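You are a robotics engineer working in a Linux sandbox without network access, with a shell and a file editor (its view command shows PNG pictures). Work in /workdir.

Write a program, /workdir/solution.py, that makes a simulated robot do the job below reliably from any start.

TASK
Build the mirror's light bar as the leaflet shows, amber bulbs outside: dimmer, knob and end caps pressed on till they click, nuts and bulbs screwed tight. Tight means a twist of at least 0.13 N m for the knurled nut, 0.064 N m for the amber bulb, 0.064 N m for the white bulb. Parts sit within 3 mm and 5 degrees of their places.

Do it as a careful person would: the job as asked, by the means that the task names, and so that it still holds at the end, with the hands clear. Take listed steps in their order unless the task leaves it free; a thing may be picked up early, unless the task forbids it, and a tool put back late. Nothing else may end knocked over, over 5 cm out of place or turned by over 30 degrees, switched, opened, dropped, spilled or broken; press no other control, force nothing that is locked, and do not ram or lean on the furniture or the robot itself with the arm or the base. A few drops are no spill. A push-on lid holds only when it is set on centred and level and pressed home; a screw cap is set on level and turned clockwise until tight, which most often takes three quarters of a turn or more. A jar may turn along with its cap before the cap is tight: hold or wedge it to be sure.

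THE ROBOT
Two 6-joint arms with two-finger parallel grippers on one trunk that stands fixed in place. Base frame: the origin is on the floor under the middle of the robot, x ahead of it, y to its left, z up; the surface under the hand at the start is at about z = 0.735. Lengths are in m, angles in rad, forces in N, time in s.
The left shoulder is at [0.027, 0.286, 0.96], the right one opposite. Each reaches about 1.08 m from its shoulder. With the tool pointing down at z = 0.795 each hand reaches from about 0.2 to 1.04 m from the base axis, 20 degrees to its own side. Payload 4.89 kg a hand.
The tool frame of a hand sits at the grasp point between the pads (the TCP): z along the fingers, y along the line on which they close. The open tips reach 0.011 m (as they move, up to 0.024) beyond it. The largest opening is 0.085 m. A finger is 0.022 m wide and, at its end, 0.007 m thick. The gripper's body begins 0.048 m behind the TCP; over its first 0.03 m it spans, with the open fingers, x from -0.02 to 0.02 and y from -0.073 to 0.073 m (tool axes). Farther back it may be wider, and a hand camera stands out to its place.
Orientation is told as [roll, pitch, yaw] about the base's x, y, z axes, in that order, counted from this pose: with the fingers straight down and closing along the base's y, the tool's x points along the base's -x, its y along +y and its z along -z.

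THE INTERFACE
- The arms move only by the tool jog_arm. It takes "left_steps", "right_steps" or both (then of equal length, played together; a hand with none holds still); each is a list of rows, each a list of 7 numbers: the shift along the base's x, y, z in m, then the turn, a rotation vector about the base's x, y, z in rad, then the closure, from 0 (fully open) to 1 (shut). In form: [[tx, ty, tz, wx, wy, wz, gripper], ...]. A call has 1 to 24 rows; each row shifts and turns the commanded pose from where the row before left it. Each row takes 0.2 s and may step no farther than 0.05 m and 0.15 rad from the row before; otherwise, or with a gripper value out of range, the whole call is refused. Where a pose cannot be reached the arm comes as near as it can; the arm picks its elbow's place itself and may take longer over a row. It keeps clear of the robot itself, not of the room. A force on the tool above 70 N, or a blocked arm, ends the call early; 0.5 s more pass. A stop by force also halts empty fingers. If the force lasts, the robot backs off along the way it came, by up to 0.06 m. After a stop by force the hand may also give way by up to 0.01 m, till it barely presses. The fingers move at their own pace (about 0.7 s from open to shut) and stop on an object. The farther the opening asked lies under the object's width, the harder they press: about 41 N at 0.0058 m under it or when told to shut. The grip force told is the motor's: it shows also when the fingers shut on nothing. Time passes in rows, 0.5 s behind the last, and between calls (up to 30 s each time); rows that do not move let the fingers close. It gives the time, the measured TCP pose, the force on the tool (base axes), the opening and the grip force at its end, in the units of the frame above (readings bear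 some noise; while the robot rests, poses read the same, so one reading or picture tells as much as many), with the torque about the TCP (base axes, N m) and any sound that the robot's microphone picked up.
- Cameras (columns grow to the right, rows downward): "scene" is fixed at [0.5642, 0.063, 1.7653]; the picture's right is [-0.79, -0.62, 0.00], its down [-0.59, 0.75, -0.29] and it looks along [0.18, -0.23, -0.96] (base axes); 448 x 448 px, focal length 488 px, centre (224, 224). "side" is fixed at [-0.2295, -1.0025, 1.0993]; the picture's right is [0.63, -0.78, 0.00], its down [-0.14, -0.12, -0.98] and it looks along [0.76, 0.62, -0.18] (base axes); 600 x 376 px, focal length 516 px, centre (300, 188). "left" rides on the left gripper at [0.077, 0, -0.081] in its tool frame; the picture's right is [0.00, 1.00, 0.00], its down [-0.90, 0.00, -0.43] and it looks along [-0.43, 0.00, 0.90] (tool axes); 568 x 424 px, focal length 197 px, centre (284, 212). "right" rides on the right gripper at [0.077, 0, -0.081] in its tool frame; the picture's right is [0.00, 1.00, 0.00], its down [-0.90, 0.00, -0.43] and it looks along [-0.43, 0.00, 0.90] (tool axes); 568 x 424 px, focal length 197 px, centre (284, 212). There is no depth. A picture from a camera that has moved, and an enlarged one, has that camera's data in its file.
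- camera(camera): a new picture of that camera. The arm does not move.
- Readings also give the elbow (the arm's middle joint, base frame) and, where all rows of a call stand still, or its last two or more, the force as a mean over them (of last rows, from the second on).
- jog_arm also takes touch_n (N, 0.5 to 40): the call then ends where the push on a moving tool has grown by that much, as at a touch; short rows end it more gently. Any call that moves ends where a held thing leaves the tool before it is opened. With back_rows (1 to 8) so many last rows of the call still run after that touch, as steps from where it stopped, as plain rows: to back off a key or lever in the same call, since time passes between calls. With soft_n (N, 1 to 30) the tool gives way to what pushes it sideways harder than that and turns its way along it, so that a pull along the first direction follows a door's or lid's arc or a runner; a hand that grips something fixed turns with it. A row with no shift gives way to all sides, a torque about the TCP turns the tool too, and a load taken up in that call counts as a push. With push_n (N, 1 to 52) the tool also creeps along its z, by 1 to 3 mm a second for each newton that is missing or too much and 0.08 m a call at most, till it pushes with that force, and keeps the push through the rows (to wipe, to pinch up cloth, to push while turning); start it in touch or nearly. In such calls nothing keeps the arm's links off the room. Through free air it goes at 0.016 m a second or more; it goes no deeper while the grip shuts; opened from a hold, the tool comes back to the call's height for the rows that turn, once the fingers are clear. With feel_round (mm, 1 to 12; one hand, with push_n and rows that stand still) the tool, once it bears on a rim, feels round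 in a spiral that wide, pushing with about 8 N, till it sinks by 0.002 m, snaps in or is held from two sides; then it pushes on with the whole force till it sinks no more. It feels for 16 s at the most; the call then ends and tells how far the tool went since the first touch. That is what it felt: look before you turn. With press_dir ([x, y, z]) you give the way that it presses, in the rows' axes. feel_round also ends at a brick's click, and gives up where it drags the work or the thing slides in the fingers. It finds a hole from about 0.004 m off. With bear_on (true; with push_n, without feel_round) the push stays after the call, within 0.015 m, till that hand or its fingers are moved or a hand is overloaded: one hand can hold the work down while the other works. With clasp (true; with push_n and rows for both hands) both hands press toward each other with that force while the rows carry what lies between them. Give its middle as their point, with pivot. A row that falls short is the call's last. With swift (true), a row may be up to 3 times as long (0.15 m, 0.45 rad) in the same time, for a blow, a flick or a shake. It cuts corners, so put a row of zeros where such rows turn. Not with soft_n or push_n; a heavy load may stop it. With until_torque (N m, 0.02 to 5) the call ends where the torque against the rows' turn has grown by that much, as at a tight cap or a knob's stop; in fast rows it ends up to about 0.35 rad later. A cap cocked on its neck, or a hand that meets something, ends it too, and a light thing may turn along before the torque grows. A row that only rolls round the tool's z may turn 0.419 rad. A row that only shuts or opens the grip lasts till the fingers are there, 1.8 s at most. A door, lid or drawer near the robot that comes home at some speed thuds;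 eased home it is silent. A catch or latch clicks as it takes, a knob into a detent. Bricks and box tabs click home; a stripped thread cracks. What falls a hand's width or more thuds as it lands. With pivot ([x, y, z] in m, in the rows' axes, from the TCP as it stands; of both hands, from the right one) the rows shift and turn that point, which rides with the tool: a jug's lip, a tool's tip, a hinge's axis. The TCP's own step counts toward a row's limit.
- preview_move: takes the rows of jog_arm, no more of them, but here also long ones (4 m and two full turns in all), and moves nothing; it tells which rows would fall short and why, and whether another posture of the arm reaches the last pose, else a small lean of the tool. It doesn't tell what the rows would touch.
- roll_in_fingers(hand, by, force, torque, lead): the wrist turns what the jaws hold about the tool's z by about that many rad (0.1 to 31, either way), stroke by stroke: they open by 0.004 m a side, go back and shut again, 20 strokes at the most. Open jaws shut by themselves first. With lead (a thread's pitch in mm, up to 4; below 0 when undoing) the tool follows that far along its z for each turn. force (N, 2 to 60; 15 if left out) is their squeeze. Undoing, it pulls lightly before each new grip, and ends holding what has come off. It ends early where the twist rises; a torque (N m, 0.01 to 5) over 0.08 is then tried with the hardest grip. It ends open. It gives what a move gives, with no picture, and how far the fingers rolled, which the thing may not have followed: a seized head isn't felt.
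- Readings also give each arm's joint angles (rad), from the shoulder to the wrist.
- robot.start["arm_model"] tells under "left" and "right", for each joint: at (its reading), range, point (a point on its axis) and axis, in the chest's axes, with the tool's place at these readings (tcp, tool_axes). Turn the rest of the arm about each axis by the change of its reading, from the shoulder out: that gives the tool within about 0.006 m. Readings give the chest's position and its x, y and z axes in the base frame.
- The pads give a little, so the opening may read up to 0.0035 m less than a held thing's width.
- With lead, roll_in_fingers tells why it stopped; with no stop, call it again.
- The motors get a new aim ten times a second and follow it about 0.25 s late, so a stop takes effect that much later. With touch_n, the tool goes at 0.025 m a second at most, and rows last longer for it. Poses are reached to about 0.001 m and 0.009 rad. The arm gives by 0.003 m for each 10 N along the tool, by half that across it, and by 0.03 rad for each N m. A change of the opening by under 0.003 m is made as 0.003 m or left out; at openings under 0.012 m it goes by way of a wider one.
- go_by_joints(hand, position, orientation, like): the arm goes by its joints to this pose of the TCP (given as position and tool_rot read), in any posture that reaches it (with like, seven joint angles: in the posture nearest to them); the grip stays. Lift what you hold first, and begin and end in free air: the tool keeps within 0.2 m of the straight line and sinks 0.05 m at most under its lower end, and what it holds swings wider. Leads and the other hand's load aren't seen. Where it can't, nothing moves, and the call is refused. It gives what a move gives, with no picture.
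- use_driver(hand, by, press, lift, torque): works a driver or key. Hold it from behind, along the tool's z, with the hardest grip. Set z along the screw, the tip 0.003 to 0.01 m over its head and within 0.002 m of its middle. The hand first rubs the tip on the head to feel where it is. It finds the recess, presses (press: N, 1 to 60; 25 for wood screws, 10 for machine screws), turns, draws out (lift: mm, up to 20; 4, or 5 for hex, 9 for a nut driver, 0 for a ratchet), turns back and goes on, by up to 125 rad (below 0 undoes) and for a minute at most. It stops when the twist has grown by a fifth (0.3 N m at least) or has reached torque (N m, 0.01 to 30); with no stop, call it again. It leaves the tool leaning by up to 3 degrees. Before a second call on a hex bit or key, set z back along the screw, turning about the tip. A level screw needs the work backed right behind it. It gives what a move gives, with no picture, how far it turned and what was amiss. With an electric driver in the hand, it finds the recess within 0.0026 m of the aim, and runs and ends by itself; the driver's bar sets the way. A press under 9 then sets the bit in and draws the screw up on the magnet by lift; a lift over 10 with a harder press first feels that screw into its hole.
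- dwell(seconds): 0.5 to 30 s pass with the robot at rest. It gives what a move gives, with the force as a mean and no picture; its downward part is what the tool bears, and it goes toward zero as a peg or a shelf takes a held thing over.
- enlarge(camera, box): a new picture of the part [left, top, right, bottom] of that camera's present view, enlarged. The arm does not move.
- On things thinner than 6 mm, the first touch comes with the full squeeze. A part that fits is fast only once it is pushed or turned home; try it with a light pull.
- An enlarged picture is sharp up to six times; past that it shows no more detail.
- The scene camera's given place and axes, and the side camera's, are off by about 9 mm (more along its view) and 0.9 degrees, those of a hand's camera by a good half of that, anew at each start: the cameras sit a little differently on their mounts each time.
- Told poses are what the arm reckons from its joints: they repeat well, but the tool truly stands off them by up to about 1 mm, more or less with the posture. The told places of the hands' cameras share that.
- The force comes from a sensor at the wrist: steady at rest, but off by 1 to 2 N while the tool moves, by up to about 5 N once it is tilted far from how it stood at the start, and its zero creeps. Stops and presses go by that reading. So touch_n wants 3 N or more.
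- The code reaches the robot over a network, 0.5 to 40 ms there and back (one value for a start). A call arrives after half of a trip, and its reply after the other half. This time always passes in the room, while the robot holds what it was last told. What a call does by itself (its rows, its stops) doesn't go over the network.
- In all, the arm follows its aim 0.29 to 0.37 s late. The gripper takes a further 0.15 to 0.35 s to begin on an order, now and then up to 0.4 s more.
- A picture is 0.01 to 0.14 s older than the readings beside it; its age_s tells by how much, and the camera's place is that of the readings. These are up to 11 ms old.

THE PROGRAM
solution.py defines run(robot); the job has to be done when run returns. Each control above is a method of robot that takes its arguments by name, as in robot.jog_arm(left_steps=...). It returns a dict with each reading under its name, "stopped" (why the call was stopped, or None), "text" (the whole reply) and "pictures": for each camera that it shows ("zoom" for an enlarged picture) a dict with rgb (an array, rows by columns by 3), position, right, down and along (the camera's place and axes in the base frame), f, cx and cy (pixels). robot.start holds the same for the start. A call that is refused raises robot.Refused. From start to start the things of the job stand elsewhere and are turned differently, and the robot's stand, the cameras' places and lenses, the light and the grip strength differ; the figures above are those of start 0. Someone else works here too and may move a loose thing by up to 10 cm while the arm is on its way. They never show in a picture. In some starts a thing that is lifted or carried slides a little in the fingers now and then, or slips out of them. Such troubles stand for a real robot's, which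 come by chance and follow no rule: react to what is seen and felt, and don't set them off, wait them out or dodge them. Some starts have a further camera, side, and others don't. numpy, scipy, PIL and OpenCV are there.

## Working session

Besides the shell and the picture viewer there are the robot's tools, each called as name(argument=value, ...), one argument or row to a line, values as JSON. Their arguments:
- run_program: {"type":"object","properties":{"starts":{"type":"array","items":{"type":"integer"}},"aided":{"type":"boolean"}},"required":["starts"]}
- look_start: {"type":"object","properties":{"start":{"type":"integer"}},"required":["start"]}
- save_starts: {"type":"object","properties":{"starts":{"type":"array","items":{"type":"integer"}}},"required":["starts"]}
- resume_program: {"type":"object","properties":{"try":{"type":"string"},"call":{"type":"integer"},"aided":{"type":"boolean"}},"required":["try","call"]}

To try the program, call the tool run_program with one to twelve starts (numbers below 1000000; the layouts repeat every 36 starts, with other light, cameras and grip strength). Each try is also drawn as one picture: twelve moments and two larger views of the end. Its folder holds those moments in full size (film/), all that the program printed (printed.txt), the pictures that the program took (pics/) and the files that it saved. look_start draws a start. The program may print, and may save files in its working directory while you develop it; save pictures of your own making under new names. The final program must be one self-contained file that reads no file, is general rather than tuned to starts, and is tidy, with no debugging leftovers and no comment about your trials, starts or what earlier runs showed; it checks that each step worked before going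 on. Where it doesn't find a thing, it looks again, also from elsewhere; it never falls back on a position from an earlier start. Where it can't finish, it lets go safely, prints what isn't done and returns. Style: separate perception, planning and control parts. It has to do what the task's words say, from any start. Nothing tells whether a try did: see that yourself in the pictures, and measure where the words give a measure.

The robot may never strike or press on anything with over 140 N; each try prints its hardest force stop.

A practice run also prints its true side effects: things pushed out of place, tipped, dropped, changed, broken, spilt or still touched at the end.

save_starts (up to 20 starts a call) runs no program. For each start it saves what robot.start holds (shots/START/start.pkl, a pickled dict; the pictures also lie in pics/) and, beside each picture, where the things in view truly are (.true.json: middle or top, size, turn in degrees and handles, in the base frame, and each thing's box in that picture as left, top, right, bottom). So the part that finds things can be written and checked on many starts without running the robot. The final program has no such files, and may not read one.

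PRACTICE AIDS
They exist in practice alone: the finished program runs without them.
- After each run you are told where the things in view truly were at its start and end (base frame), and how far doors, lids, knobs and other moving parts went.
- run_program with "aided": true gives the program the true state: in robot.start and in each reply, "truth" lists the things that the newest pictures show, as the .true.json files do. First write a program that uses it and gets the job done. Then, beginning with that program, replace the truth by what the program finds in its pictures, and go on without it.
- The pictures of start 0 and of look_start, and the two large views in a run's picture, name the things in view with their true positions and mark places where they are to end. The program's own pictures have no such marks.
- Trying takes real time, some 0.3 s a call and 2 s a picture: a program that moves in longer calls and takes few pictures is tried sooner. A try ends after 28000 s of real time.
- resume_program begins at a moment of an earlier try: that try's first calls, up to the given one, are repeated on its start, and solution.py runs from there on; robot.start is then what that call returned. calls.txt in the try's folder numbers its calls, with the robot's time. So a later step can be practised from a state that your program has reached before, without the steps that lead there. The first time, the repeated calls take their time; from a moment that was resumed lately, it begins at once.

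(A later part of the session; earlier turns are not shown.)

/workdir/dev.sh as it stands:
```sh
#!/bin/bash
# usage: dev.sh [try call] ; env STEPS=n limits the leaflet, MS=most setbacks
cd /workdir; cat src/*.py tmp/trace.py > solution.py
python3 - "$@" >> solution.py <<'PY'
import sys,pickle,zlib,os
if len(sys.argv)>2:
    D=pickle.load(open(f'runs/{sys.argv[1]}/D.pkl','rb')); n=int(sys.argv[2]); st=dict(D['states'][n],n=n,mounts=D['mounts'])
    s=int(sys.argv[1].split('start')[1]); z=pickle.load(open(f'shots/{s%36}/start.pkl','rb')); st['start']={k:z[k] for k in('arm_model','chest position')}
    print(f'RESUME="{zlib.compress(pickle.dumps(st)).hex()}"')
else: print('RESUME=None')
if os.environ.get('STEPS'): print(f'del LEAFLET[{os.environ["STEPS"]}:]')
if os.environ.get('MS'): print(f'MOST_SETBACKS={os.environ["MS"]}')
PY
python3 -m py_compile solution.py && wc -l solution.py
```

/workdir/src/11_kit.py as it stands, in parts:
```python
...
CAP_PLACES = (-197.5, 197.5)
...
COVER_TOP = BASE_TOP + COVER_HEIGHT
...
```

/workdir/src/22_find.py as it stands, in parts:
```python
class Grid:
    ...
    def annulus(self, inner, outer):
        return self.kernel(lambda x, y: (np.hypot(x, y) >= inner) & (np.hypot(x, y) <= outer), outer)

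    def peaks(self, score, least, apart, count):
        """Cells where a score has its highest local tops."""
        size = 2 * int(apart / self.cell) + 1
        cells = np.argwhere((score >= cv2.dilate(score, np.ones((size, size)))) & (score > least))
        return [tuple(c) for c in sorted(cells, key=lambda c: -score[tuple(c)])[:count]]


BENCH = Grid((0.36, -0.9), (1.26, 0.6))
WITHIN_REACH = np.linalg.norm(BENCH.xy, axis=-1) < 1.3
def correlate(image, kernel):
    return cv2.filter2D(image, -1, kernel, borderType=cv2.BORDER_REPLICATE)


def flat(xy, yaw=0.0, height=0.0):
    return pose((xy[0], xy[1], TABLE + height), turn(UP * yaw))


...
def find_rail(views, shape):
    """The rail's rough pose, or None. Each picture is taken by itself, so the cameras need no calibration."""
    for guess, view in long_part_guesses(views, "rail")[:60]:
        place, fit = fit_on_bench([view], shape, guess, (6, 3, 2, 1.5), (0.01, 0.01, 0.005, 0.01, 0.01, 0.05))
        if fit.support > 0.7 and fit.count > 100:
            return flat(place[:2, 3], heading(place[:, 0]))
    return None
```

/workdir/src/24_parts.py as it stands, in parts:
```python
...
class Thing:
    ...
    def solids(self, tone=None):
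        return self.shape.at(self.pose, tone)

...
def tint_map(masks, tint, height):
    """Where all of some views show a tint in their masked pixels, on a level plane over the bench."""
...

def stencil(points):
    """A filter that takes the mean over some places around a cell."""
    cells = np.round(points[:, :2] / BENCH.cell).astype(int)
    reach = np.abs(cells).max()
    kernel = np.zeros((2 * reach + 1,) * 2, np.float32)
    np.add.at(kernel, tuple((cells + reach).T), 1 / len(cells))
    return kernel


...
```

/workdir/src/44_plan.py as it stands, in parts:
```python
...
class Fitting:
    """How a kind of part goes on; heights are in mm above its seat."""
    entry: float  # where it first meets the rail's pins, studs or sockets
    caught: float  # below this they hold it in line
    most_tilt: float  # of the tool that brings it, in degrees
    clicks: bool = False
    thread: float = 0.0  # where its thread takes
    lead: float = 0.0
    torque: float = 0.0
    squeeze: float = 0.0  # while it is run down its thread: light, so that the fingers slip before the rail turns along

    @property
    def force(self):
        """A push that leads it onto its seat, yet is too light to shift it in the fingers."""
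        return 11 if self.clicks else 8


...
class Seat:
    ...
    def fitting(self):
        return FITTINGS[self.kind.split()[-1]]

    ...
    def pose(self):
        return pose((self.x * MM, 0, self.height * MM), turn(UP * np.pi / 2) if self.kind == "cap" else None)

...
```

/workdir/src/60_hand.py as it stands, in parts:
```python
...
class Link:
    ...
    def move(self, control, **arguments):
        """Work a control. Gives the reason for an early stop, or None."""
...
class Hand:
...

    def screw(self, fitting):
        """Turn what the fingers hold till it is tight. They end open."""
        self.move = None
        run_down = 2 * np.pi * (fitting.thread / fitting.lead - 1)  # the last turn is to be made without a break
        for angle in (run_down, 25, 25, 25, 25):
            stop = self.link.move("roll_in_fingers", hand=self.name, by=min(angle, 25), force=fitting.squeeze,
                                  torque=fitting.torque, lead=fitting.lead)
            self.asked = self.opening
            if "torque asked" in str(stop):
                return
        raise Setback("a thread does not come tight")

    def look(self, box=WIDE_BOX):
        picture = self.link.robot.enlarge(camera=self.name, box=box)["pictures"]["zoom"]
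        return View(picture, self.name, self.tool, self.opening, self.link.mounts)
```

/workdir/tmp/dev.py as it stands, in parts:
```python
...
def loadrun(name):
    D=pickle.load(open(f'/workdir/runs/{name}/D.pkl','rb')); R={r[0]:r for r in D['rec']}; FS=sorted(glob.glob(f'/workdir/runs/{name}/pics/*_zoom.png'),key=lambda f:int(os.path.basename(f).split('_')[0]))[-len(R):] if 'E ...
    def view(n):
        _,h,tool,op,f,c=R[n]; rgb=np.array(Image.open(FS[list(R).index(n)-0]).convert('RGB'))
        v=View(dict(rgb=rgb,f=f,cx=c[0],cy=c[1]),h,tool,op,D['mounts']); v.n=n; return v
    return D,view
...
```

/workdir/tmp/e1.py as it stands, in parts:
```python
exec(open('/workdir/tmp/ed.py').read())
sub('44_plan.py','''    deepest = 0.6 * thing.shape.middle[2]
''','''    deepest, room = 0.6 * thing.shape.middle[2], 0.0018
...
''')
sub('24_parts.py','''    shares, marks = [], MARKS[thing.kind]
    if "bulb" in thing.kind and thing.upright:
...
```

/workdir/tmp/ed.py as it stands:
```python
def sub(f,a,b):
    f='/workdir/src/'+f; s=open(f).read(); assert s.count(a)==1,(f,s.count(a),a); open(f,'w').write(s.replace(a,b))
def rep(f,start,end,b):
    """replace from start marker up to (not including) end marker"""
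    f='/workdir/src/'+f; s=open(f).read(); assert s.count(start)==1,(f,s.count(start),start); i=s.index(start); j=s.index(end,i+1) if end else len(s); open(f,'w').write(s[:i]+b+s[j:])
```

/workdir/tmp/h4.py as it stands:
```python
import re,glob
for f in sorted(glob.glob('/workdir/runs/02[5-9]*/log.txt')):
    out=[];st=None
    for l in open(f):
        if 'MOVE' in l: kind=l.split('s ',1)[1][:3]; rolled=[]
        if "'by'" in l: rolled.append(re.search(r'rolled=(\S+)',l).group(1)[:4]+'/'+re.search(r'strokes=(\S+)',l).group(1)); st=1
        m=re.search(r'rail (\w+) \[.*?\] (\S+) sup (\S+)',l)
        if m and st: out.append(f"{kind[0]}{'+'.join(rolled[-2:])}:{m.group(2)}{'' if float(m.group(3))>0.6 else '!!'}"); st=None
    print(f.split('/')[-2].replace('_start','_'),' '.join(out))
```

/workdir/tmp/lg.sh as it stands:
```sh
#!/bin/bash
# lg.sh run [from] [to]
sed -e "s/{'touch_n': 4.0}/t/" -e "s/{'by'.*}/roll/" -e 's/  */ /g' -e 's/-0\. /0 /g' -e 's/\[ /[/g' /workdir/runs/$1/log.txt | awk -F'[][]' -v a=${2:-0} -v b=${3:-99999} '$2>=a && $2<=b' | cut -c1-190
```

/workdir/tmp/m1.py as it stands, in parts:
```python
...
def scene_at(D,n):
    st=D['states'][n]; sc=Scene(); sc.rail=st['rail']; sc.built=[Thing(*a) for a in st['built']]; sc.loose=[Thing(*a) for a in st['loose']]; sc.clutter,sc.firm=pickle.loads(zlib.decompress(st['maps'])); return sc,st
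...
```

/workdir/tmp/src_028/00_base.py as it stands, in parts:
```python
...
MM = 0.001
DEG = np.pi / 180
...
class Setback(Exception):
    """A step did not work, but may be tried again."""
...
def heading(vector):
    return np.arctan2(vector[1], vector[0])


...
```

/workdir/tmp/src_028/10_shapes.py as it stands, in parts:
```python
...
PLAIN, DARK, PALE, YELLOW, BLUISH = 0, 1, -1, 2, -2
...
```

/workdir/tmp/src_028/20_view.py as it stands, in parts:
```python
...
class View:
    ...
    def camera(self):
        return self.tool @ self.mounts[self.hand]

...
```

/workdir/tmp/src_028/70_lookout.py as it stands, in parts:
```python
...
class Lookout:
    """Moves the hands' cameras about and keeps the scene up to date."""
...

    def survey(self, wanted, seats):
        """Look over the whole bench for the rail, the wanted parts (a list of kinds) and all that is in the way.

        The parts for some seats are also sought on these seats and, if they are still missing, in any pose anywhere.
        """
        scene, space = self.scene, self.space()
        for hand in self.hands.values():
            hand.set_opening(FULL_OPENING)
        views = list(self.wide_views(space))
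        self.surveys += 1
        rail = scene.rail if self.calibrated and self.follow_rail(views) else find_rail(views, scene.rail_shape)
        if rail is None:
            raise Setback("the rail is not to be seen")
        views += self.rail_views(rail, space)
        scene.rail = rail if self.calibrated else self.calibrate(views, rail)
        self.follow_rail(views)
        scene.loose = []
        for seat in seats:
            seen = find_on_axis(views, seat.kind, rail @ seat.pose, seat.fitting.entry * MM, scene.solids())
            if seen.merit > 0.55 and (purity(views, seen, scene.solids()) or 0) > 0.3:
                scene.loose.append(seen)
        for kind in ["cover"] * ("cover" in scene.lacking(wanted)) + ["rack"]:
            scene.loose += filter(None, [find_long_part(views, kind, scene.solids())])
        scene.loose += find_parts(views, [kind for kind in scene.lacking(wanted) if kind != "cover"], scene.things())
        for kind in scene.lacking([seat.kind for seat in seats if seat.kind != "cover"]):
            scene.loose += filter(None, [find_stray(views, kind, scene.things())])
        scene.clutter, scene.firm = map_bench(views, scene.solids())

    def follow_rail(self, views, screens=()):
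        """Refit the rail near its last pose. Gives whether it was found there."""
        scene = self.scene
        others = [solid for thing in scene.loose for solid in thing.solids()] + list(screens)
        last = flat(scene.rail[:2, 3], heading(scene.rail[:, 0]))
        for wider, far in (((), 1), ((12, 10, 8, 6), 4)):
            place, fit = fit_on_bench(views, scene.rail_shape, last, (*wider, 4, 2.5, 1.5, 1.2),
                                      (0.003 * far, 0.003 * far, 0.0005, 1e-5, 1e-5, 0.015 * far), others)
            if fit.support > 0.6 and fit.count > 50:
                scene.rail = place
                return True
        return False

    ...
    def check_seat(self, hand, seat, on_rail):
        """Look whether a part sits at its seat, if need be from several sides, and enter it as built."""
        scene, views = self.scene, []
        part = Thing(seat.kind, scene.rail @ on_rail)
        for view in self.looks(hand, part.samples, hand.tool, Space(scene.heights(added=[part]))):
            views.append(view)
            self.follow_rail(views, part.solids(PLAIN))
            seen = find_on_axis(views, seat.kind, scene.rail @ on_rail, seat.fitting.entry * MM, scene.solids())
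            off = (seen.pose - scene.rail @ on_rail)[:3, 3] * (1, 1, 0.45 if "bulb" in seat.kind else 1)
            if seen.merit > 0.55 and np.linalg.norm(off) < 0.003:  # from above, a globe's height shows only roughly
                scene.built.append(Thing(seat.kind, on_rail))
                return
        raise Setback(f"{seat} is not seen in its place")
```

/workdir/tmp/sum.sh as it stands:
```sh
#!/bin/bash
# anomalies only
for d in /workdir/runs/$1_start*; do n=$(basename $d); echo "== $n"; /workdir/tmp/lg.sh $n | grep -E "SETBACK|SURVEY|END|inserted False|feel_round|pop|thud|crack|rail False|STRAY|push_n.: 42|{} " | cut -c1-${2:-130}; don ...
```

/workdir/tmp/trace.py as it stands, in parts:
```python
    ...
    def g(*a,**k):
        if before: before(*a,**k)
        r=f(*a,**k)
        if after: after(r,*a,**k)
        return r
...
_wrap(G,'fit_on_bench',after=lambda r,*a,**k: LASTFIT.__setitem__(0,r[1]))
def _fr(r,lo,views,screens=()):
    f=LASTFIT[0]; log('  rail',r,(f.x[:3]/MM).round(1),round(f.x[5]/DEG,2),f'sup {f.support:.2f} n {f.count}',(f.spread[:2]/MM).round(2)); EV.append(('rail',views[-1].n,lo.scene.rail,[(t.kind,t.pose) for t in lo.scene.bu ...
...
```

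```bash
cd /workdir && sed -i 's#02\[5-9\]\*#"+sys.argv[1]+"*#; s#^import re,glob#import re,glob,sys#' tmp/h4.py && sed -i "s#glob.glob('/workdir/runs/\"+sys.argv\[1\]+\"\*/log.txt')#glob.glob('/workdir/runs/'+sys.argv[1]+'*/log.txt')#" tmp/h4.py && python3 tmp/h4.py 031; tmp/sum.sh 031 110; grep roll_in -B1 runs/031_start1/calls.txt | tail -16 | tr '\n' ';'
```

```text
031_1 n15.7/6+5.06/4:-0.05 n15.7/6+2.53/3:-0.17 a12.5/6+6.21/5:-0.84 w12.5/6+6.10/5:-4.48 w12.5/6+5.95/5:-1.5 a12.5/6+6.12/5:-1.41
031_2 n15.7/6+2.21/3:-0.18 n15.7/6+6.30/5:-0.0 a12.5/6+6.21/5:2.59!! w12.5/6+5.95/5:-8.63 a12.5/6+6.12/5:-7.72 w12.5/6+6.12/5:-8.17
031_27 n15.7/6+2.40/3:-0.24 n15.7/6+3.47/4:0.07 a12.5/6+6.19/5:-2.11 a12.5/6+6.10/5:-2.95 w12.5/6+6.19/5:-4.34 w12.5/6+5.91/5:-3.8
031_30 n15.7/6+6.30/5:-0.15 n15.7/6+6.61/5:-0.05 a12.5/6+6.28/5:8.73!! w12.5/6+5.93/5:-3.41!! a12.5/6+6.10/5:-1.28!!
031_31 n15.7/6+5.00/4:0.05 n15.7/6+4.57/4:0.36 a12.5/6+6.00/5:-4.95!! w12.5/5+5.84/4:1.22!! w0.01/2:-0.75 a12.5/6+5.96/5:-8.07 w12.5/6+6.17/5:-7.98
031_35 n15.7/6+2.51/3:0.25 n15.7/6+4.69/4:0.17 a12.5/6+6.26/5:-7.01!! w12.5/6+6.17/5:-8.52 w12.5/6+6.00/5:-8.51 a12.5/6+6.17/5:-6.78
== 031_start1
[40] SURVEY 337s [0.805, -0.1599] 90.0 19 19 cov:0.89 rac:0.86 kno:0.99 cap:0.97 sle:0.96 nut:0.96 cap:0.95 nu
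[110] rail False [-1.3 0.3 0.1] -0.6 sup 0.68 n 50 [0.3 0.34]
[264] rail False [-0.2 -0.1 0. ] -0.12 sup 0.93 n 38 [2.5 0.35]
[414] rail False [-2.7 0 0. ] -1.22 sup 0.40 n 23 [1.2 0.72]
[526] END 1215s
== 031_start2
[40] SURVEY 343s [0.7662, -0.1695] 93.7 19 19 cov:0.88 rac:0.79 kno:0.98 sle:0.97 cap:0.94 sle:0.91 nut:0.89 w
[173] rail False [0.4 0.1 0.1] -0.0 sup 0.94 n 48 [1.85 0.31]
[314] SETBACK the sleeve is not where it was
[357] SURVEY 829s [0.7674, -0.1679] 93.7 7 7 rac:0.80 sle:0.98 sle:0.95 sle:0.93 whi:0.86 whi:0.86 amb:0.59 am
[441] rail False [-4.6 2.1 0. ] 2.59 sup 0.17 n 34 [0.61 0.47]
[452] rail False [-11.9 11.1 0 ] -6.72 sup 0.28 n 23 [0.31 0.63]
[454] rail False [-4.1 0.4 0.2] -2.08 sup 0.31 n 113 [0.25 0.3 ]
[463] r {'push_n': 8, 'feel_round': 5} z 125.9 F [2.9 0.8 0.9] op 0.042 it sank and bears again, or is held fr
[529] END 1266s
== 031_start27
[39] SURVEY 345s [0.7352, -0.1095] 87.4 19 19 cov:0.90 rac:0.72 cap:0.99 kno:0.98 cap:0.97 sle:0.97 nut:0.91 n
[84] r {} z 70.8 F [-0.6 0.1 -0.8] op 0.0476 the held thing left the tool stopped in row 5 (right hand)=the he
[84] SETBACK the cover is not between the fingers
[125] SURVEY 502s [0.7355, -0.1093] 87.4 18 18 cov:0.85 rac:0.79 sle:0.99 kno:0.98 cap:0.96 cap:0.94 nut:0.92 
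[219] rail False [0.6 0.1 0. ] -0.22 sup 0.89 n 39 [2.24 0.29]
[523] rail False [0.9 0.6 0.5] 0.32 sup 0.59 n 284 [0.11 0.14]
[545] END 1309s
== 031_start30
[39] SURVEY 333s [0.7079, -0.1047] 89.7 19 19 cov:0.87 rac:0.77 sle:0.95 whi:0.95 kno:0.94 cap:0.93 sle:0.92 s
[222] r {} z 39.7 F [0.1 -0.6 0.3] op 0.0581 pop 
[422] rail False [3.7 2.8 -0.1] 8.73 sup 0.20 n 36 [0.84 0.32]
[434] rail False [-2.5 0.2 0.3] -1.59 sup 0.27 n 72 [0.62 0.92]
[436] rail False [3.5 1. 0 ] 0.54 sup 0.28 n 95 [0.31 0.31]
[438] rail False [-7.3 1.4 0 ] 1.0 sup 0.91 n 10 [5.18 0.71]
[438] SETBACK the rail is not where it was
[471] rail False [3.1 0. 0. ] 0.37 sup 0.21 n 320 [0.19 0.16]
[488] SURVEY 1021s [0.6734, -0.0977] 74.9 3 3 rac:0.90 whi:0.91 amb:0.71 whi:0.69
[516] rail False [7.6 -4.2 0. ] -3.41 sup 0.12 n 41 [0.44 0.39]
[518] rail False [3.8 -0.4 0. ] -1.61 sup 0.10 n 69 [0.4 0.34]
[520] rail False [1.1 0.2 0. ] -0.89 sup 0.09 n 79 [0.34 0.41]
[530] rail False [-3.9 3.7 0 ] -2.89 sup 0.48 n 40 [0.93 0.4 ]
[532] rail False [1.7 0.5 0 ] -1.78 sup 0.12 n 35 [0.59 0.34]
[534] rail False [-4.4 3.1 0. ] -2.12 sup 0.20 n 17 [1.01 0.56]
[534] SETBACK the rail is not where it was
[567] rail False [0.4 -0.4 0.1] 0.31 sup 0.13 n 129 [0.25 0.31]
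[584] SURVEY 1212s [0.6831, -0.1016] 61.6 2 2 rac:0.86 whi:0.88 amb:0.57
[608] rail False [4.3 2.8 0 ] -1.28 sup 0.08 n 20 [0.78 0.58]
[619] rail False [-8.4 6.7 0. ] -3.98 sup 0.10 n 26 [0.34 0.26]
[621] rail False [0.5 0.2 0. ] -0.41 sup 0.14 n 51 [0.42 0.41]
[623] rail False [5.3 11. 0. ] -0.5 sup 0.00 n 0 [12. 12.]
[623] SETBACK the rail is not where it was
[655] rail False [2. -1.1 0.1] -1.06 sup 0.13 n 175 [0.24 0.25]
[655] SETBACK the rail is not to be seen
[677] rail False [1. -0.8 0.1] -0.55 sup 0.12 n 168 [0.26 0.24]
[677] SETBACK the rail is not to be seen
[700] rail False [-2.4 1.7 0.4] 1.0 sup 0.15 n 177 [0.2 0.21]
[700] SETBACK the rail is not to be seen
[723] rail False [2.3 -1.1 0.3] -1.06 sup 0.13 n 174 [0.25 0.25]
[723] SETBACK the rail is not to be seen
[724] END 1452s
== 031_start31
[40] SURVEY 360s [0.8114, -0.2604] 89.3 19 19 cov:0.88 rac:0.61 sle:0.99 sle:0.98 kno:0.97 sle:0.96 sle:0.96 c
[420] rail False [-8.8 -0.1 0. ] -4.95 sup 0.39 n 92 [0.29 0.33]
[438] r {'push_n': 8, 'feel_round': 5} z 127.8 F [-2. -0.1 0.7] op 0.0435 it sank and bears again, or is held 
[443] rail False [1. 2.7 0. ] 1.22 sup 0.11 n 45 [0.33 0.59]
[445] rail False [-2.7 -2.6 0.1] 0.92 sup 0.10 n 73 [0.28 0.54]
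[447] rail False [-3.5 1.2 0. ] 0.6 sup 0.08 n 76 [0.28 0.44]
[449] rail False [-4.6 1.1 0. ] 0.16 sup 0.10 n 97 [0.23 0.41]
[449] SETBACK the white bulb at +48 mm is not seen in its place
[472] rail False [1.6 -5.5 0. ] -2.09 sup 0.16 n 228 [0.28 0.28]
[490] SURVEY 1093s [0.7932, -0.261] 74.3 3 3 whi:0.78 rac:0.83 whi:0.79 amb:0.61
[519] r {'push_n': 8, 'feel_round': 5} z 136.8 F [0.7 1. 0.5] op 0.042 it sank and bears again, or is held fro
[567] r {'push_n': 8, 'feel_round': 5} z 124.8 F [-0.6 -1.8 2.5] op 0.0417 it sank and bears again, or is held
[579] END 1347s
== 031_start35
[39] SURVEY 343s [0.7428, -0.161] 100.1 19 19 cov:0.88 rac:0.84 kno:0.97 sle:0.97 sle:0.97 sle:0.96 cap:0.95 w
[184] rail False [0.3 -0.6 0. ] -0.15 sup 0.87 n 39 [2.01 0.46]
[390] rail False [-0.3 1.3 -0.1] 0.15 sup 0.83 n 34 [1.16 0.47]
[409] rail False [-15.5 -2.7 0. ] -7.01 sup 0.39 n 85 [0.26 0.31]
[419] rail False [8.5 -0.7 0.9] 3.81 sup 0.48 n 164 [0.71 0.48]
[421] rail False [2.1 0.6 0. ] 0.36 sup 0.20 n 73 [0.29 0.36]
[423] rail False [-4.8 0.2 0 ] 0.56 sup 0.54 n 20 [5.07 1.08]
[423] SETBACK the rail is not where it was
[456] rail False [1.7 0.3 0. ] 0.44 sup 0.23 n 351 [0.17 0.15]
[473] SURVEY 973s [0.7225, -0.1647] 92.0 3 3 rac:0.82 whi:0.81 whi:0.79 amb:0.58
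[558] END 1242s
--;428 1134.2 s jog_arm;429 1188.1 s roll_in_fingers;430 1228.0 s roll_in_fingers;--;452 1272.2 s jog_arm;453 1325.8 s roll_in_fingers;454 1364.3 s roll_in_fingers;--;478 1412.9 s jog_arm;479 1467.1 s roll_in_fingers;480 1506.9 s roll_in_fingers;--;520 1598.3 s jog_arm;521 1653.1 s roll_in_fingers;522 1693.1 s roll_in_fingers;
```

```bash
cd /workdir && tmp/lg.sh 031_start2 434 441 | cut -c1-120; cat > solution.py <<'E'
import numpy as np
def rail(robot):
    t=robot.camera(camera="scene").get("truth")
    for o in (t if isinstance(t,list) else t.get('things',[])):
        if 'rail' in str(o.get('name','')): return {k:v for k,v in o.items() if k not in('box','size','name','handles')}
def run(robot):
    print(rail(robot))
    h="left" if robot.start["left_grasp_force"]>5 else "right"
    for by in [16.3]+[0.5]*12:
        r=robot.roll_in_fingers(hand=h,by=by,force=8,torque=0.1,lead=2.8)
        print(by,r['t'],r['stopped'],r.get('fingers rolled'),r.get('strokes'),r[h+'_position'][2],r[h+'_tool_rot'][2],r.get('heard'))
        if 'torque asked' in str(r['stopped']): break
    print(rail(robot))
E
sed -n 434,440p runs/031_start2/calls.txt
```

```text
[435] r t z 126.5 F [0. -0.9 0.6] op 0.058 
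[435] feel err [-0.7 0.6 0. 0.1 0. 0. ]
[435] grip err [-0.7 0.6 0. 0.1 0. 0. ]
[436] opening -0.4 force 23.6
[437] r roll z 123.6 F [-0.2 -0.8 -0.1] op 0.064 fingers rolled=12.566 strokes=6
[438] r roll z 123.3 F [-0.5 -0.6 0.4] op 0.0636 the twist at the wrist rose to the torque asked for fingers rolled=6.21
[441] rail False [-4.6 2.1 0. ] 2.59 sup 0.17 n 34 [0.61 0.47]
[441] seated? [-0.3 -0.7 2.7 0 0 0 ] 0.99
[441] MOVE 981s white bulb right at [0.565, 0.162] tilt 37,42 cost 1.2 -> the white bulb at +48 mm
434 1160.8 s jog_arm
435 1163.7 s jog_arm
436 1165.2 s jog_arm
437 1218.9 s roll_in_fingers
438 1260.7 s roll_in_fingers
439 1262.2 s jog_arm
440 1263.9 s jog_arm
```

resume_program(
  try="031_start2",
  call=436,
  aided=true,
)

```text
start 2: the program ran to its end; ended at 1278 s after 8 calls; force stops 0; side effects: none; picture: runs/032_start2/film.png
truly, at the start (base frame, m): lamp rail middle [0.766, -0.17, 0.77], turned -86.0 degrees; steel cover middle [0.895, -0.151, 0.748], turned -92.0 degrees; brass rosette middle [0.616, 0.064, 0.74], turned -92.0 degrees; lamp sleeve middle [0.589, -0.174, 0.746], turned -135.0 degrees; brass rosette middle [0.632, -0.017, 0.74], turned -95.0 degrees; lamp sleeve middle [0.682, -0.289, 0.746], turned -50.0 degrees; brass rosette middle [0.655, -0.113, 0.74], turned 85.0 degrees; lamp sleeve middle [0.809, -0.469, 0.746], turned 155.0 degrees; brass rosette middle [0.584, -0.099, 0.74], turned -3.0 degrees; lamp sleeve middle [1.015, -0.424, 0.746], turned -17.0 degrees; dimmer module middle [0.67, -0.446, 0.75], turned -176.0 degrees; knurled nut middle [0.689, -0.187, 0.743], turned 14.0 degrees; end cap middle [0.871, 0.077, 0.749], turned -87.0 degrees; knurled nut middle [0.615, -0.341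, 0.743], turned 169.0 degrees; end cap middle [0.864, -0.388, 0.743], turned -177.0 degrees; dimmer knob middle [0.639, -0.386, 0.743], turned -81.0 degrees
truly, at the end (base frame, m): lamp rail middle [0.768, -0.169, 0.77], turned -86.0 degrees; steel cover middle [0.768, -0.168, 0.763], turned -86.0 degrees; brass rosette middle [0.758, -0.026, 0.781], turned -129.0 degrees; lamp sleeve middle [0.758, -0.025, 0.797], turned 3.0 degrees; brass rosette middle [0.765, -0.121, 0.781], turned -95.0 degrees; lamp sleeve middle [0.764, -0.121, 0.797], turned -4.0 degrees; brass rosette middle [0.776, -0.311, 0.781], turned -140.0 degrees; lamp sleeve middle [0.777, -0.311, 0.797], turned 172.0 degrees; brass rosette middle [0.77, -0.216, 0.781], turned 107.0 degrees; lamp sleeve middle [0.77, -0.216, 0.797], turned -59.0 degrees; dimmer module middle [0.768, -0.169, 0.77], turned -86.0 degrees; knurled nut middle [0.761, -0.074, 0.784], turned 113.0 degrees; end cap middle [0.755, 0.029, 0.764], turned -87.0 degrees; knurled nut middle [0.774, -0.263, 0.784], turned 38.0 degrees; end cap middle [0.78, -0.366, 0.764], turned 93.0 degrees; dimmer knob middle [0.768, -0.169, 0.787], turned -72.0 degrees
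{'centre': [0.768, -0.168, 0.77], 'yaw': -86.0, 'tilt': 0, 'foot_top_z': [0.735, 0.805]}
16.3 1233.5 None 16.301 7 0.8576 -0.586 None
0.5 1239.7 None 0.506 1 0.8578 -1.086 None
0.5 1246.0 None 0.506 1 0.8579 -1.585 None
0.5 1252.0 None 0.506 1 0.8584 -2.082 None
0.5 1265.1 None 0.506 1 0.8589 -1.625 None
0.5 1278.3 the twist at the wrist rose to the torque asked for 0.14 2 0.8591 -2.07 None
{'centre': [0.768, -0.169, 0.77], 'yaw': -86.0, 'tilt': 0, 'foot_top_z': [0.735, 0.805]}
```

```bash
cd /workdir && tmp/lg.sh 031_start30 196 250 | cut -c1-150; echo; tmp/lg.sh 031_start27 76 90 | cut -c1-150;  tmp/lg.sh 031_start27 125 140 | cut -c1-150; cat runs/0{2[2-9],3}*/log.txt | grep SETBACK | sed 's/.*SETBACK//' | sort | uniq -c
```

```text
[196] r {'push_n': 11} z 40.5 F [1. -1. 10.8] op 0.0581 snap 
[198] eased z 40.5 [-0.7 -0.9 4. ]
[198] inserted True [-0.1 -0.6 0.9 -0.2 0.4 0. ]
[202] rail True [0.3 0.1 -0.2] 0.33 sup 0.91 n 81 [0.56 0.11]
[202] seated? [-0.2 -0.1 -0.5 0. 0.4 -0.2] 0.85
[202] MOVE 656s cap right at [0.604, -0.068] tilt 0,0 cost 1.3 -> the cap at -198 mm
[206] part cap [-0.2 0.6 -0.2 0 0 -0.3] merit 0.59 sup 0.43
[208] r t z 24.6 F [0.3 -0.5 0.5] op 0.0729 
[208] feel err [0.6 0.4 -0.3 0.3 -0.3 0 ]
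[208] grip err [0.6 0.4 -0.3 0.3 -0.3 0 ]
[209] opening 0.1 force 42.2
[212] held cap fit [-0.7 0.1 0.4 0. -1.5 0 ] sup 0.76 n 82 spread [0.6 0.5 0.7 0.4 1.3 0.4]
[212] rail True [3.1 -0.9 -0.5] -0.43 sup 0.99 n 110 [0.51 0.1 ]
[214] held cap fit [-0.7 0. 0.4 0.1 -1.7 -0.1] sup 0.92 n 99 spread [0.6 0.5 0.7 0.4 1.2 0.4]
[216] r t z 56.4 F [-0.3 -0.5 0.2] op 0.0581 
[216] feel err [0.4 -0.4 0.1 0 0 -0.1]
[218] r t z 50.2 F [-1.4 -0.8 1.4] op 0.0581 TOUCH stopped in row 3 (right hand)=the force on the tool changed by as much as was asked; the commanded 
[218] feel err [0.2 -0.3 13.9 0. 0.2 0.4]
[219] r {'push_n': 11} z 40.9 F [-1.3 0. 3.6] op 0.0581 
[220] r {'push_n': 11} z 39.7 F [-2.5 -0.4 9.4] op 0.0581 snap 
[222] r {} z 39.7 F [0.1 -0.6 0.3] op 0.0581 pop 
[222] eased z 39.7 [0.1 -0.6 0.3]
[222] inserted True [0.1 0.5 0.4 0. 0.1 0 ]
[223] r {'push_n': 12} z 39.7 F [-2.4 1.8 11.5] op 0.0581 snap 
[225] eased z 39.8 [-0.5 -0.6 2.8]
[229] rail True [-0.2 0. -0.1] 0.48 sup 0.81 n 72 [0.52 0.1 ]
[229] seated? [-0.1 0.1 -0.4 0 0 0 ] 0.92
[229] MOVE 677s knob right at [0.883, -0.376] tilt 0,0 cost 0.0 -> the knob at +0 mm
[233] part knob [-0.8 0.7 -0.1 0. 0 -0.3] merit 0.67 sup 0.90
[235] r t z 27.4 F [-0.1 -0.1 0.8] op 0.0375 
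[235] feel err [-0.3 0.1 0.1 -0.2 0 0.2]
[235] grip err [-0.3 0.1 0.1 -0.2 0 0.2]
[236] opening 0.0 force 42.0
[239] held knob fit [0 0.4 0.1 0 0.2 0 ] sup 0.80 n 39 spread [0.6 0.3 0.8 0.6 1.7 0.6]
[239] rail True [-0.8 0.8 -0.1] 0.04 sup 0.92 n 364 [0.09 0.13]
[241] held knob fit [0 0.4 0.1 0 0.1 0 ] sup 0.84 n 41 spread [0.6 0.3 0.8 0.6 1.7 0.6]
[243] r t z 80.2 F [0. -1.4 -0.4] op 0.024 TOUCH stopped in row 4 (right hand)=the force on the tool changed by as much as was asked; the commanded po
[243] feel err [-0.3 -0.2 11.9 -0.1 -0.1 0.4]
[244] r {'push_n': 11} z 72.5 F [-3.6 -1.9 11. ] op 0.024 
[245] eased z 72.7 [-1.3 -0.9 3.2]
[245] inserted True [0.6 -0.6 1.4 -0.1 0. 0.4]
[246] r {'push_n': 12} z 72.5 F [-4.2 -1.9 13.3] op 0.024 
[247] eased z 72.6 [-1.5 -1. 3.4]
[248] r {'push_n': 26} z 71.5 F [-7.7 -3.3 26.1] op 0.024 snap 
[250] eased z 71.6 [-1.7 -0.8 3.1]

[77] rail True [0.8 0.3 -0.2] 0.04 sup 0.98 n 553 [0.05 0.17]
[77] seated? [0.4 -0.2 -0.2 0. 0.1 0.3] 0.81
[77] MOVE 383s cover right at [0.828, -0.106] tilt 0,0 cost 0.0 -> the cover at +0 mm
[82] r t z 25.7 F [-0.3 -0.8 -0.5] op 0.0724 
[82] feel err [0.5 0.7 0.6 0.3 0.1 0.1]
[82] grip err [0.5 0.7 0.6 0.3 0.1 0.1]
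[83] opening 0.1 force 25.5
[84] r {} z 70.8 F [-0.6 0.1 -0.8] op 0.0476 the held thing left the tool stopped in row 5 (right hand)=the held thing left the tool; the commanded po
[84] SETBACK the cover is not between the fingers
[125] rail True [0.1 -0.1 0.3] -0.03 sup 0.91 n 7130 [0.03 0.05]
[125] seated? [0. 0.6 7.9 -0.4 0. -0.1] 0.17
[125] SURVEY 502s [0.7355, -0.1093] 87.4 18 18 cov:0.85 rac:0.79 sle:0.99 kno:0.98 cap:0.96 cap:0.94 nut:0.92 whi:0.90 nut:0.89 whi:0.87 amb:0.85 ros:
[125] MOVE 503s cover right at [0.833, -0.107] tilt 0,0 cost 0.0 -> the cover at +0 mm
[130] r t z 24.3 F [-0.3 -0.3 0.6] op 0.0721 
[130] feel err [0. 0.1 -0.7 0.1 -0.2 0.1]
[130] grip err [0. 0.1 -0.7 0.1 -0.2 0.1]
[131] opening 0.1 force 25.9
[134] held cover fit [-0.5 -0.2 -0.2 -0.1 -0.7 -0.3] sup 0.82 n 119 spread [0.1 0.2 0.6 0.5 0.7 0.2]
[134] rail True [0.1 -0.1 0.2] 0.01 sup 0.98 n 355 [0.22 0.13]
[136] held cover fit [0.1 0. 0.1 0 0.1 -0.1] sup 0.92 n 135 spread [0.1 0.2 0.3 0.5 0.5 0.2]
[138] r t z 39.7 F [-0.4 0.5 -1.5] op 0.0581 TOUCH stopped in row 10 (right hand)=the force on the tool changed by as much as was asked; the commanded
[138] feel err [-0.7 0.2 3.8 0.1 0.2 0.2]
[138] inserted True [-0.8 0.3 0.8 0.1 0.2 0.2]
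      2  a place is out of reach
      1  no way is found to bring the amber bulb at +142 mm
      1  no way is found to bring the amber bulb at -142 mm
      1  no way is found to bring the cap at +198 mm
      1  no way is found to bring the cover at +0 mm
      1  no way is found to bring the knob at +0 mm
      5  no way is found to bring the rosette at +142 mm
      2  no way is found to bring the rosette at -142 mm
      1  no way is found to bring the sleeve at +142 mm
      3  something keeps the fingers from the cap
      1  the cap at -198 mm is not seen in its place
      2  the cap is not where it was
      1  the cover is not between the fingers
      1  the dimmer is not between the fingers
      2  the dimmer is not where it was
      1  the knob is not between the fingers
      1  the left arm was stopped on its way: stopped in row 20 (left hand): the force on the tool passed its limit at 70 N (the readings are from after the stop); the commanded pose is now the measured one
      1  the left arm was stopped on its way: stopped in row 22 (left hand): the force on the tool passed its limit at 70 N (the readings are from after the stop); the commanded pose is now the measured one
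      1  the nut is not where it was
      4  the rail is not to be seen
     13  the rail is not where it was
      8  the rosette is not between the fingers
      2  the rosette is not where it was
      1  the sleeve is not where it was
      1  the white bulb at +48 mm is not seen in its place
      1  the white bulb at -48 mm is not seen in its place
      1  there is no place to look from
```

```bash
cd /workdir && cat > tmp/e.py <<'E'
exec(open('/workdir/tmp/ed.py').read())
rep('60_hand.py','    def screw(self, fitting)','    def look(','''    def screw(self, fitting):
        """Turn what the fingers hold till it is tight, and open them. The last strokes are short, lest the rail turn along."""
        self.move = None
        free_run = 2 * np.pi * (fitting.thread / fitting.lead - 0.42)
        for _ in range(40):
            stop = self.link.move("roll_in_fingers", hand=self.name, by=float(np.clip(free_run, 0.5, 25)),
                                  force=fitting.squeeze, torque=fitting.torque, lead=fitting.lead)
            self.asked = self.opening
            if "torque asked" in str(stop):
                return
            free_run -= self.link.reply["fingers rolled"]
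        raise Setback("a thread does not come tight")

''')
sub('44_plan.py','''    squeeze: float = 0.0  # while it is run down its thread: light, so that the fingers slip before the rail turns along
''','''    squeeze: float = 0.0  # of the fingers while they run it down its thread
''')
sub('24_parts.py','''def stencil(points):''','''def cap_pairs(views):
    """Guesses at the rail's pose from two black patches as far apart as its end caps."""
    black = tint_map({view: view.clear for view in views}, "black", COVER_TOP * MM)
    patches = correlate(black, BENCH.annulus(0, 29)) - correlate(black, BENCH.annulus(32, 38))
    spots = [BENCH.xy[cell] for cell in BENCH.peaks(patches * WITHIN_REACH, 0.15, 0.02, 30)]
    return [flat((a + b) / 2, heading((b - a) * np.sign(b[1] - a[1]))) for a, b in itertools.combinations(spots, 2)
            if abs(np.linalg.norm(b - a) - np.ptp(CAP_PLACES) * MM) < 0.02]


def stencil(points):''')
sub('70_lookout.py','''        rail = scene.rail if self.calibrated and self.follow_rail(views) else find_rail(views, scene.rail_shape)
        if rail is None:
            raise Setback("the rail is not to be seen")
''','''        rail = self.locate_rail(views)
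''')
sub('70_lookout.py','''    def survey(self, wanted, seats):''','''    def locate_rail(self, views):
        """The rail's pose: it is sought where it last stood, then by its open sockets, then by its end caps."""
        if self.calibrated and self.follow_rail(views):
            return self.scene.rail
        if (rail := find_rail(views, self.scene.rail_shape)) is not None:
            return rail
        if self.calibrated and any(self.follow_rail(views, near=guess) for guess in cap_pairs(views)):
            return self.scene.rail
        raise Setback("the rail is not to be seen")

    def survey(self, wanted, seats):''')
sub('70_lookout.py','''    def follow_rail(self, views, screens=()):
        """Refit the rail near its last pose. Gives whether it was found there."""''','''    def follow_rail(self, views, screens=(), near=None):
        """Refit the rail near its last pose, or near another. Gives whether it was found there."""''')
sub('70_lookout.py','''        last = flat(scene.rail[:2, 3], heading(scene.rail[:, 0]))
''','''        near = scene.rail if near is None else near
        level = flat(near[:2, 3], heading(near[:, 0]))
''')
sub('70_lookout.py','scene.rail_shape, last, (*wider','scene.rail_shape, level, (*wider')
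sub('70_lookout.py','''            self.follow_rail(views, part.solids(PLAIN))
''','''            if not self.follow_rail(views, part.solids(PLAIN)) and seat.fitting.lead:
                continue  # the rail may have turned along with the screw
''')
E
python3 tmp/e.py; sed -i 's/^def _fr(r,lo,views,screens=()):/def _fr(r,lo,views,screens=(),near=None):/' tmp/trace.py; cat > tmp/r3.py <<'E'
exec(open('/workdir/tmp/m1.py').read())
run=sys.argv[1]; D,view=loadrun(run)
for b in map(int,sys.argv[2:]):
    ns=[r[0] for r in D['rec'] if r[0]<=b][-10:]; views=[view(n) for n in ns]; sc,st=scene_at(D,max(k for k in D['states'] if k<ns[0]))
    lo=Lookout({},sc); lo.calibrated=True; t0=time.time()
    print([(g[:2,3].round(3).tolist(),round(heading(g[:,0])/DEG)) for g in cap_pairs(views)])
    try: r=lo.locate_rail(views); print(r[:2,3],heading(r[:,0])/DEG,time.time()-t0)
    except Setback as s: print(s)
E
python3 tmp/r3.py 031_start30 655 677 700 567 471
```

```text
[([0.979, -0.628], 32), ([0.708, -0.127], 46), ([0.937, -0.685], 14), ([0.969, -0.764], 38), ([0.967, -0.747], 33), ([0.969, -0.733], 30), ([0.937, -0.649], 3), ([0.665, 0.113], 152), ([0.665, -0.04], 18), ([0.647, -0.709], 99), ([0.709, -0.687], 119), ([0.992, 0.143], 41)]
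[ 0.7132 -0.1235] 46.57982212219372 20.873560428619385
[([0.965, -0.756], 35), ([0.713, -0.126], 47), ([0.974, -0.622], 34), ([0.637, -0.618], 145), ([0.575, -0.677], 121), ([1.054, -0.655], 65), ([0.634, 0.006], 170), ([0.651, 0.06], 153), ([0.8, -0.722], 145), ([0.662, -0.017], 12), ([0.538, -0.387], 115), ([0.645, 0.033], 178), ([0.662, 0.087], 162)]
[ 0.7129 -0.1234] 46.69140745488875 19.64962363243103
[([0.983, -0.621], 34), ([1.038, -0.012], 169), ([1.039, 0.003], 174), ([1.19, -0.216], 79), ([0.717, -0.708], 117), ([0.652, -0.712], 98), ([0.661, -0.331], 79), ([0.953, -0.638], 9), ([0.712, -0.121], 47)]
[ 0.7129 -0.1236] 46.71344971617342 43.69066572189331
[([0.98, -0.62], 34), ([0.684, -0.097], 62), ([1.19, -0.216], 79), ([0.98, -0.722], 34), ([0.953, -0.638], 9), ([0.718, -0.705], 118), ([0.652, -0.713], 99)]
[ 0.6835 -0.102 ] 61.72516157660369 5.333837270736694
[([0.964, -0.757], 35), ([0.672, -0.099], 75), ([0.529, -0.127], 118), ([0.55, -0.107], 110), ([0.926, 0.092], 178), ([0.637, -0.618], 145), ([0.594, -0.057], 50), ([0.576, -0.676], 122), ([0.582, 0.059], 125), ([0.799, -0.721], 145), ([0.543, -0.389], 114), ([0.468, -0.046], 89), ([0.547, -0.422], 115)]
[ 0.6742 -0.0981] 74.83515156876376 3.8947739601135254
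```

```bash
cd /workdir && MS=6 ./dev.sh
```

```text
2375 solution.py
```

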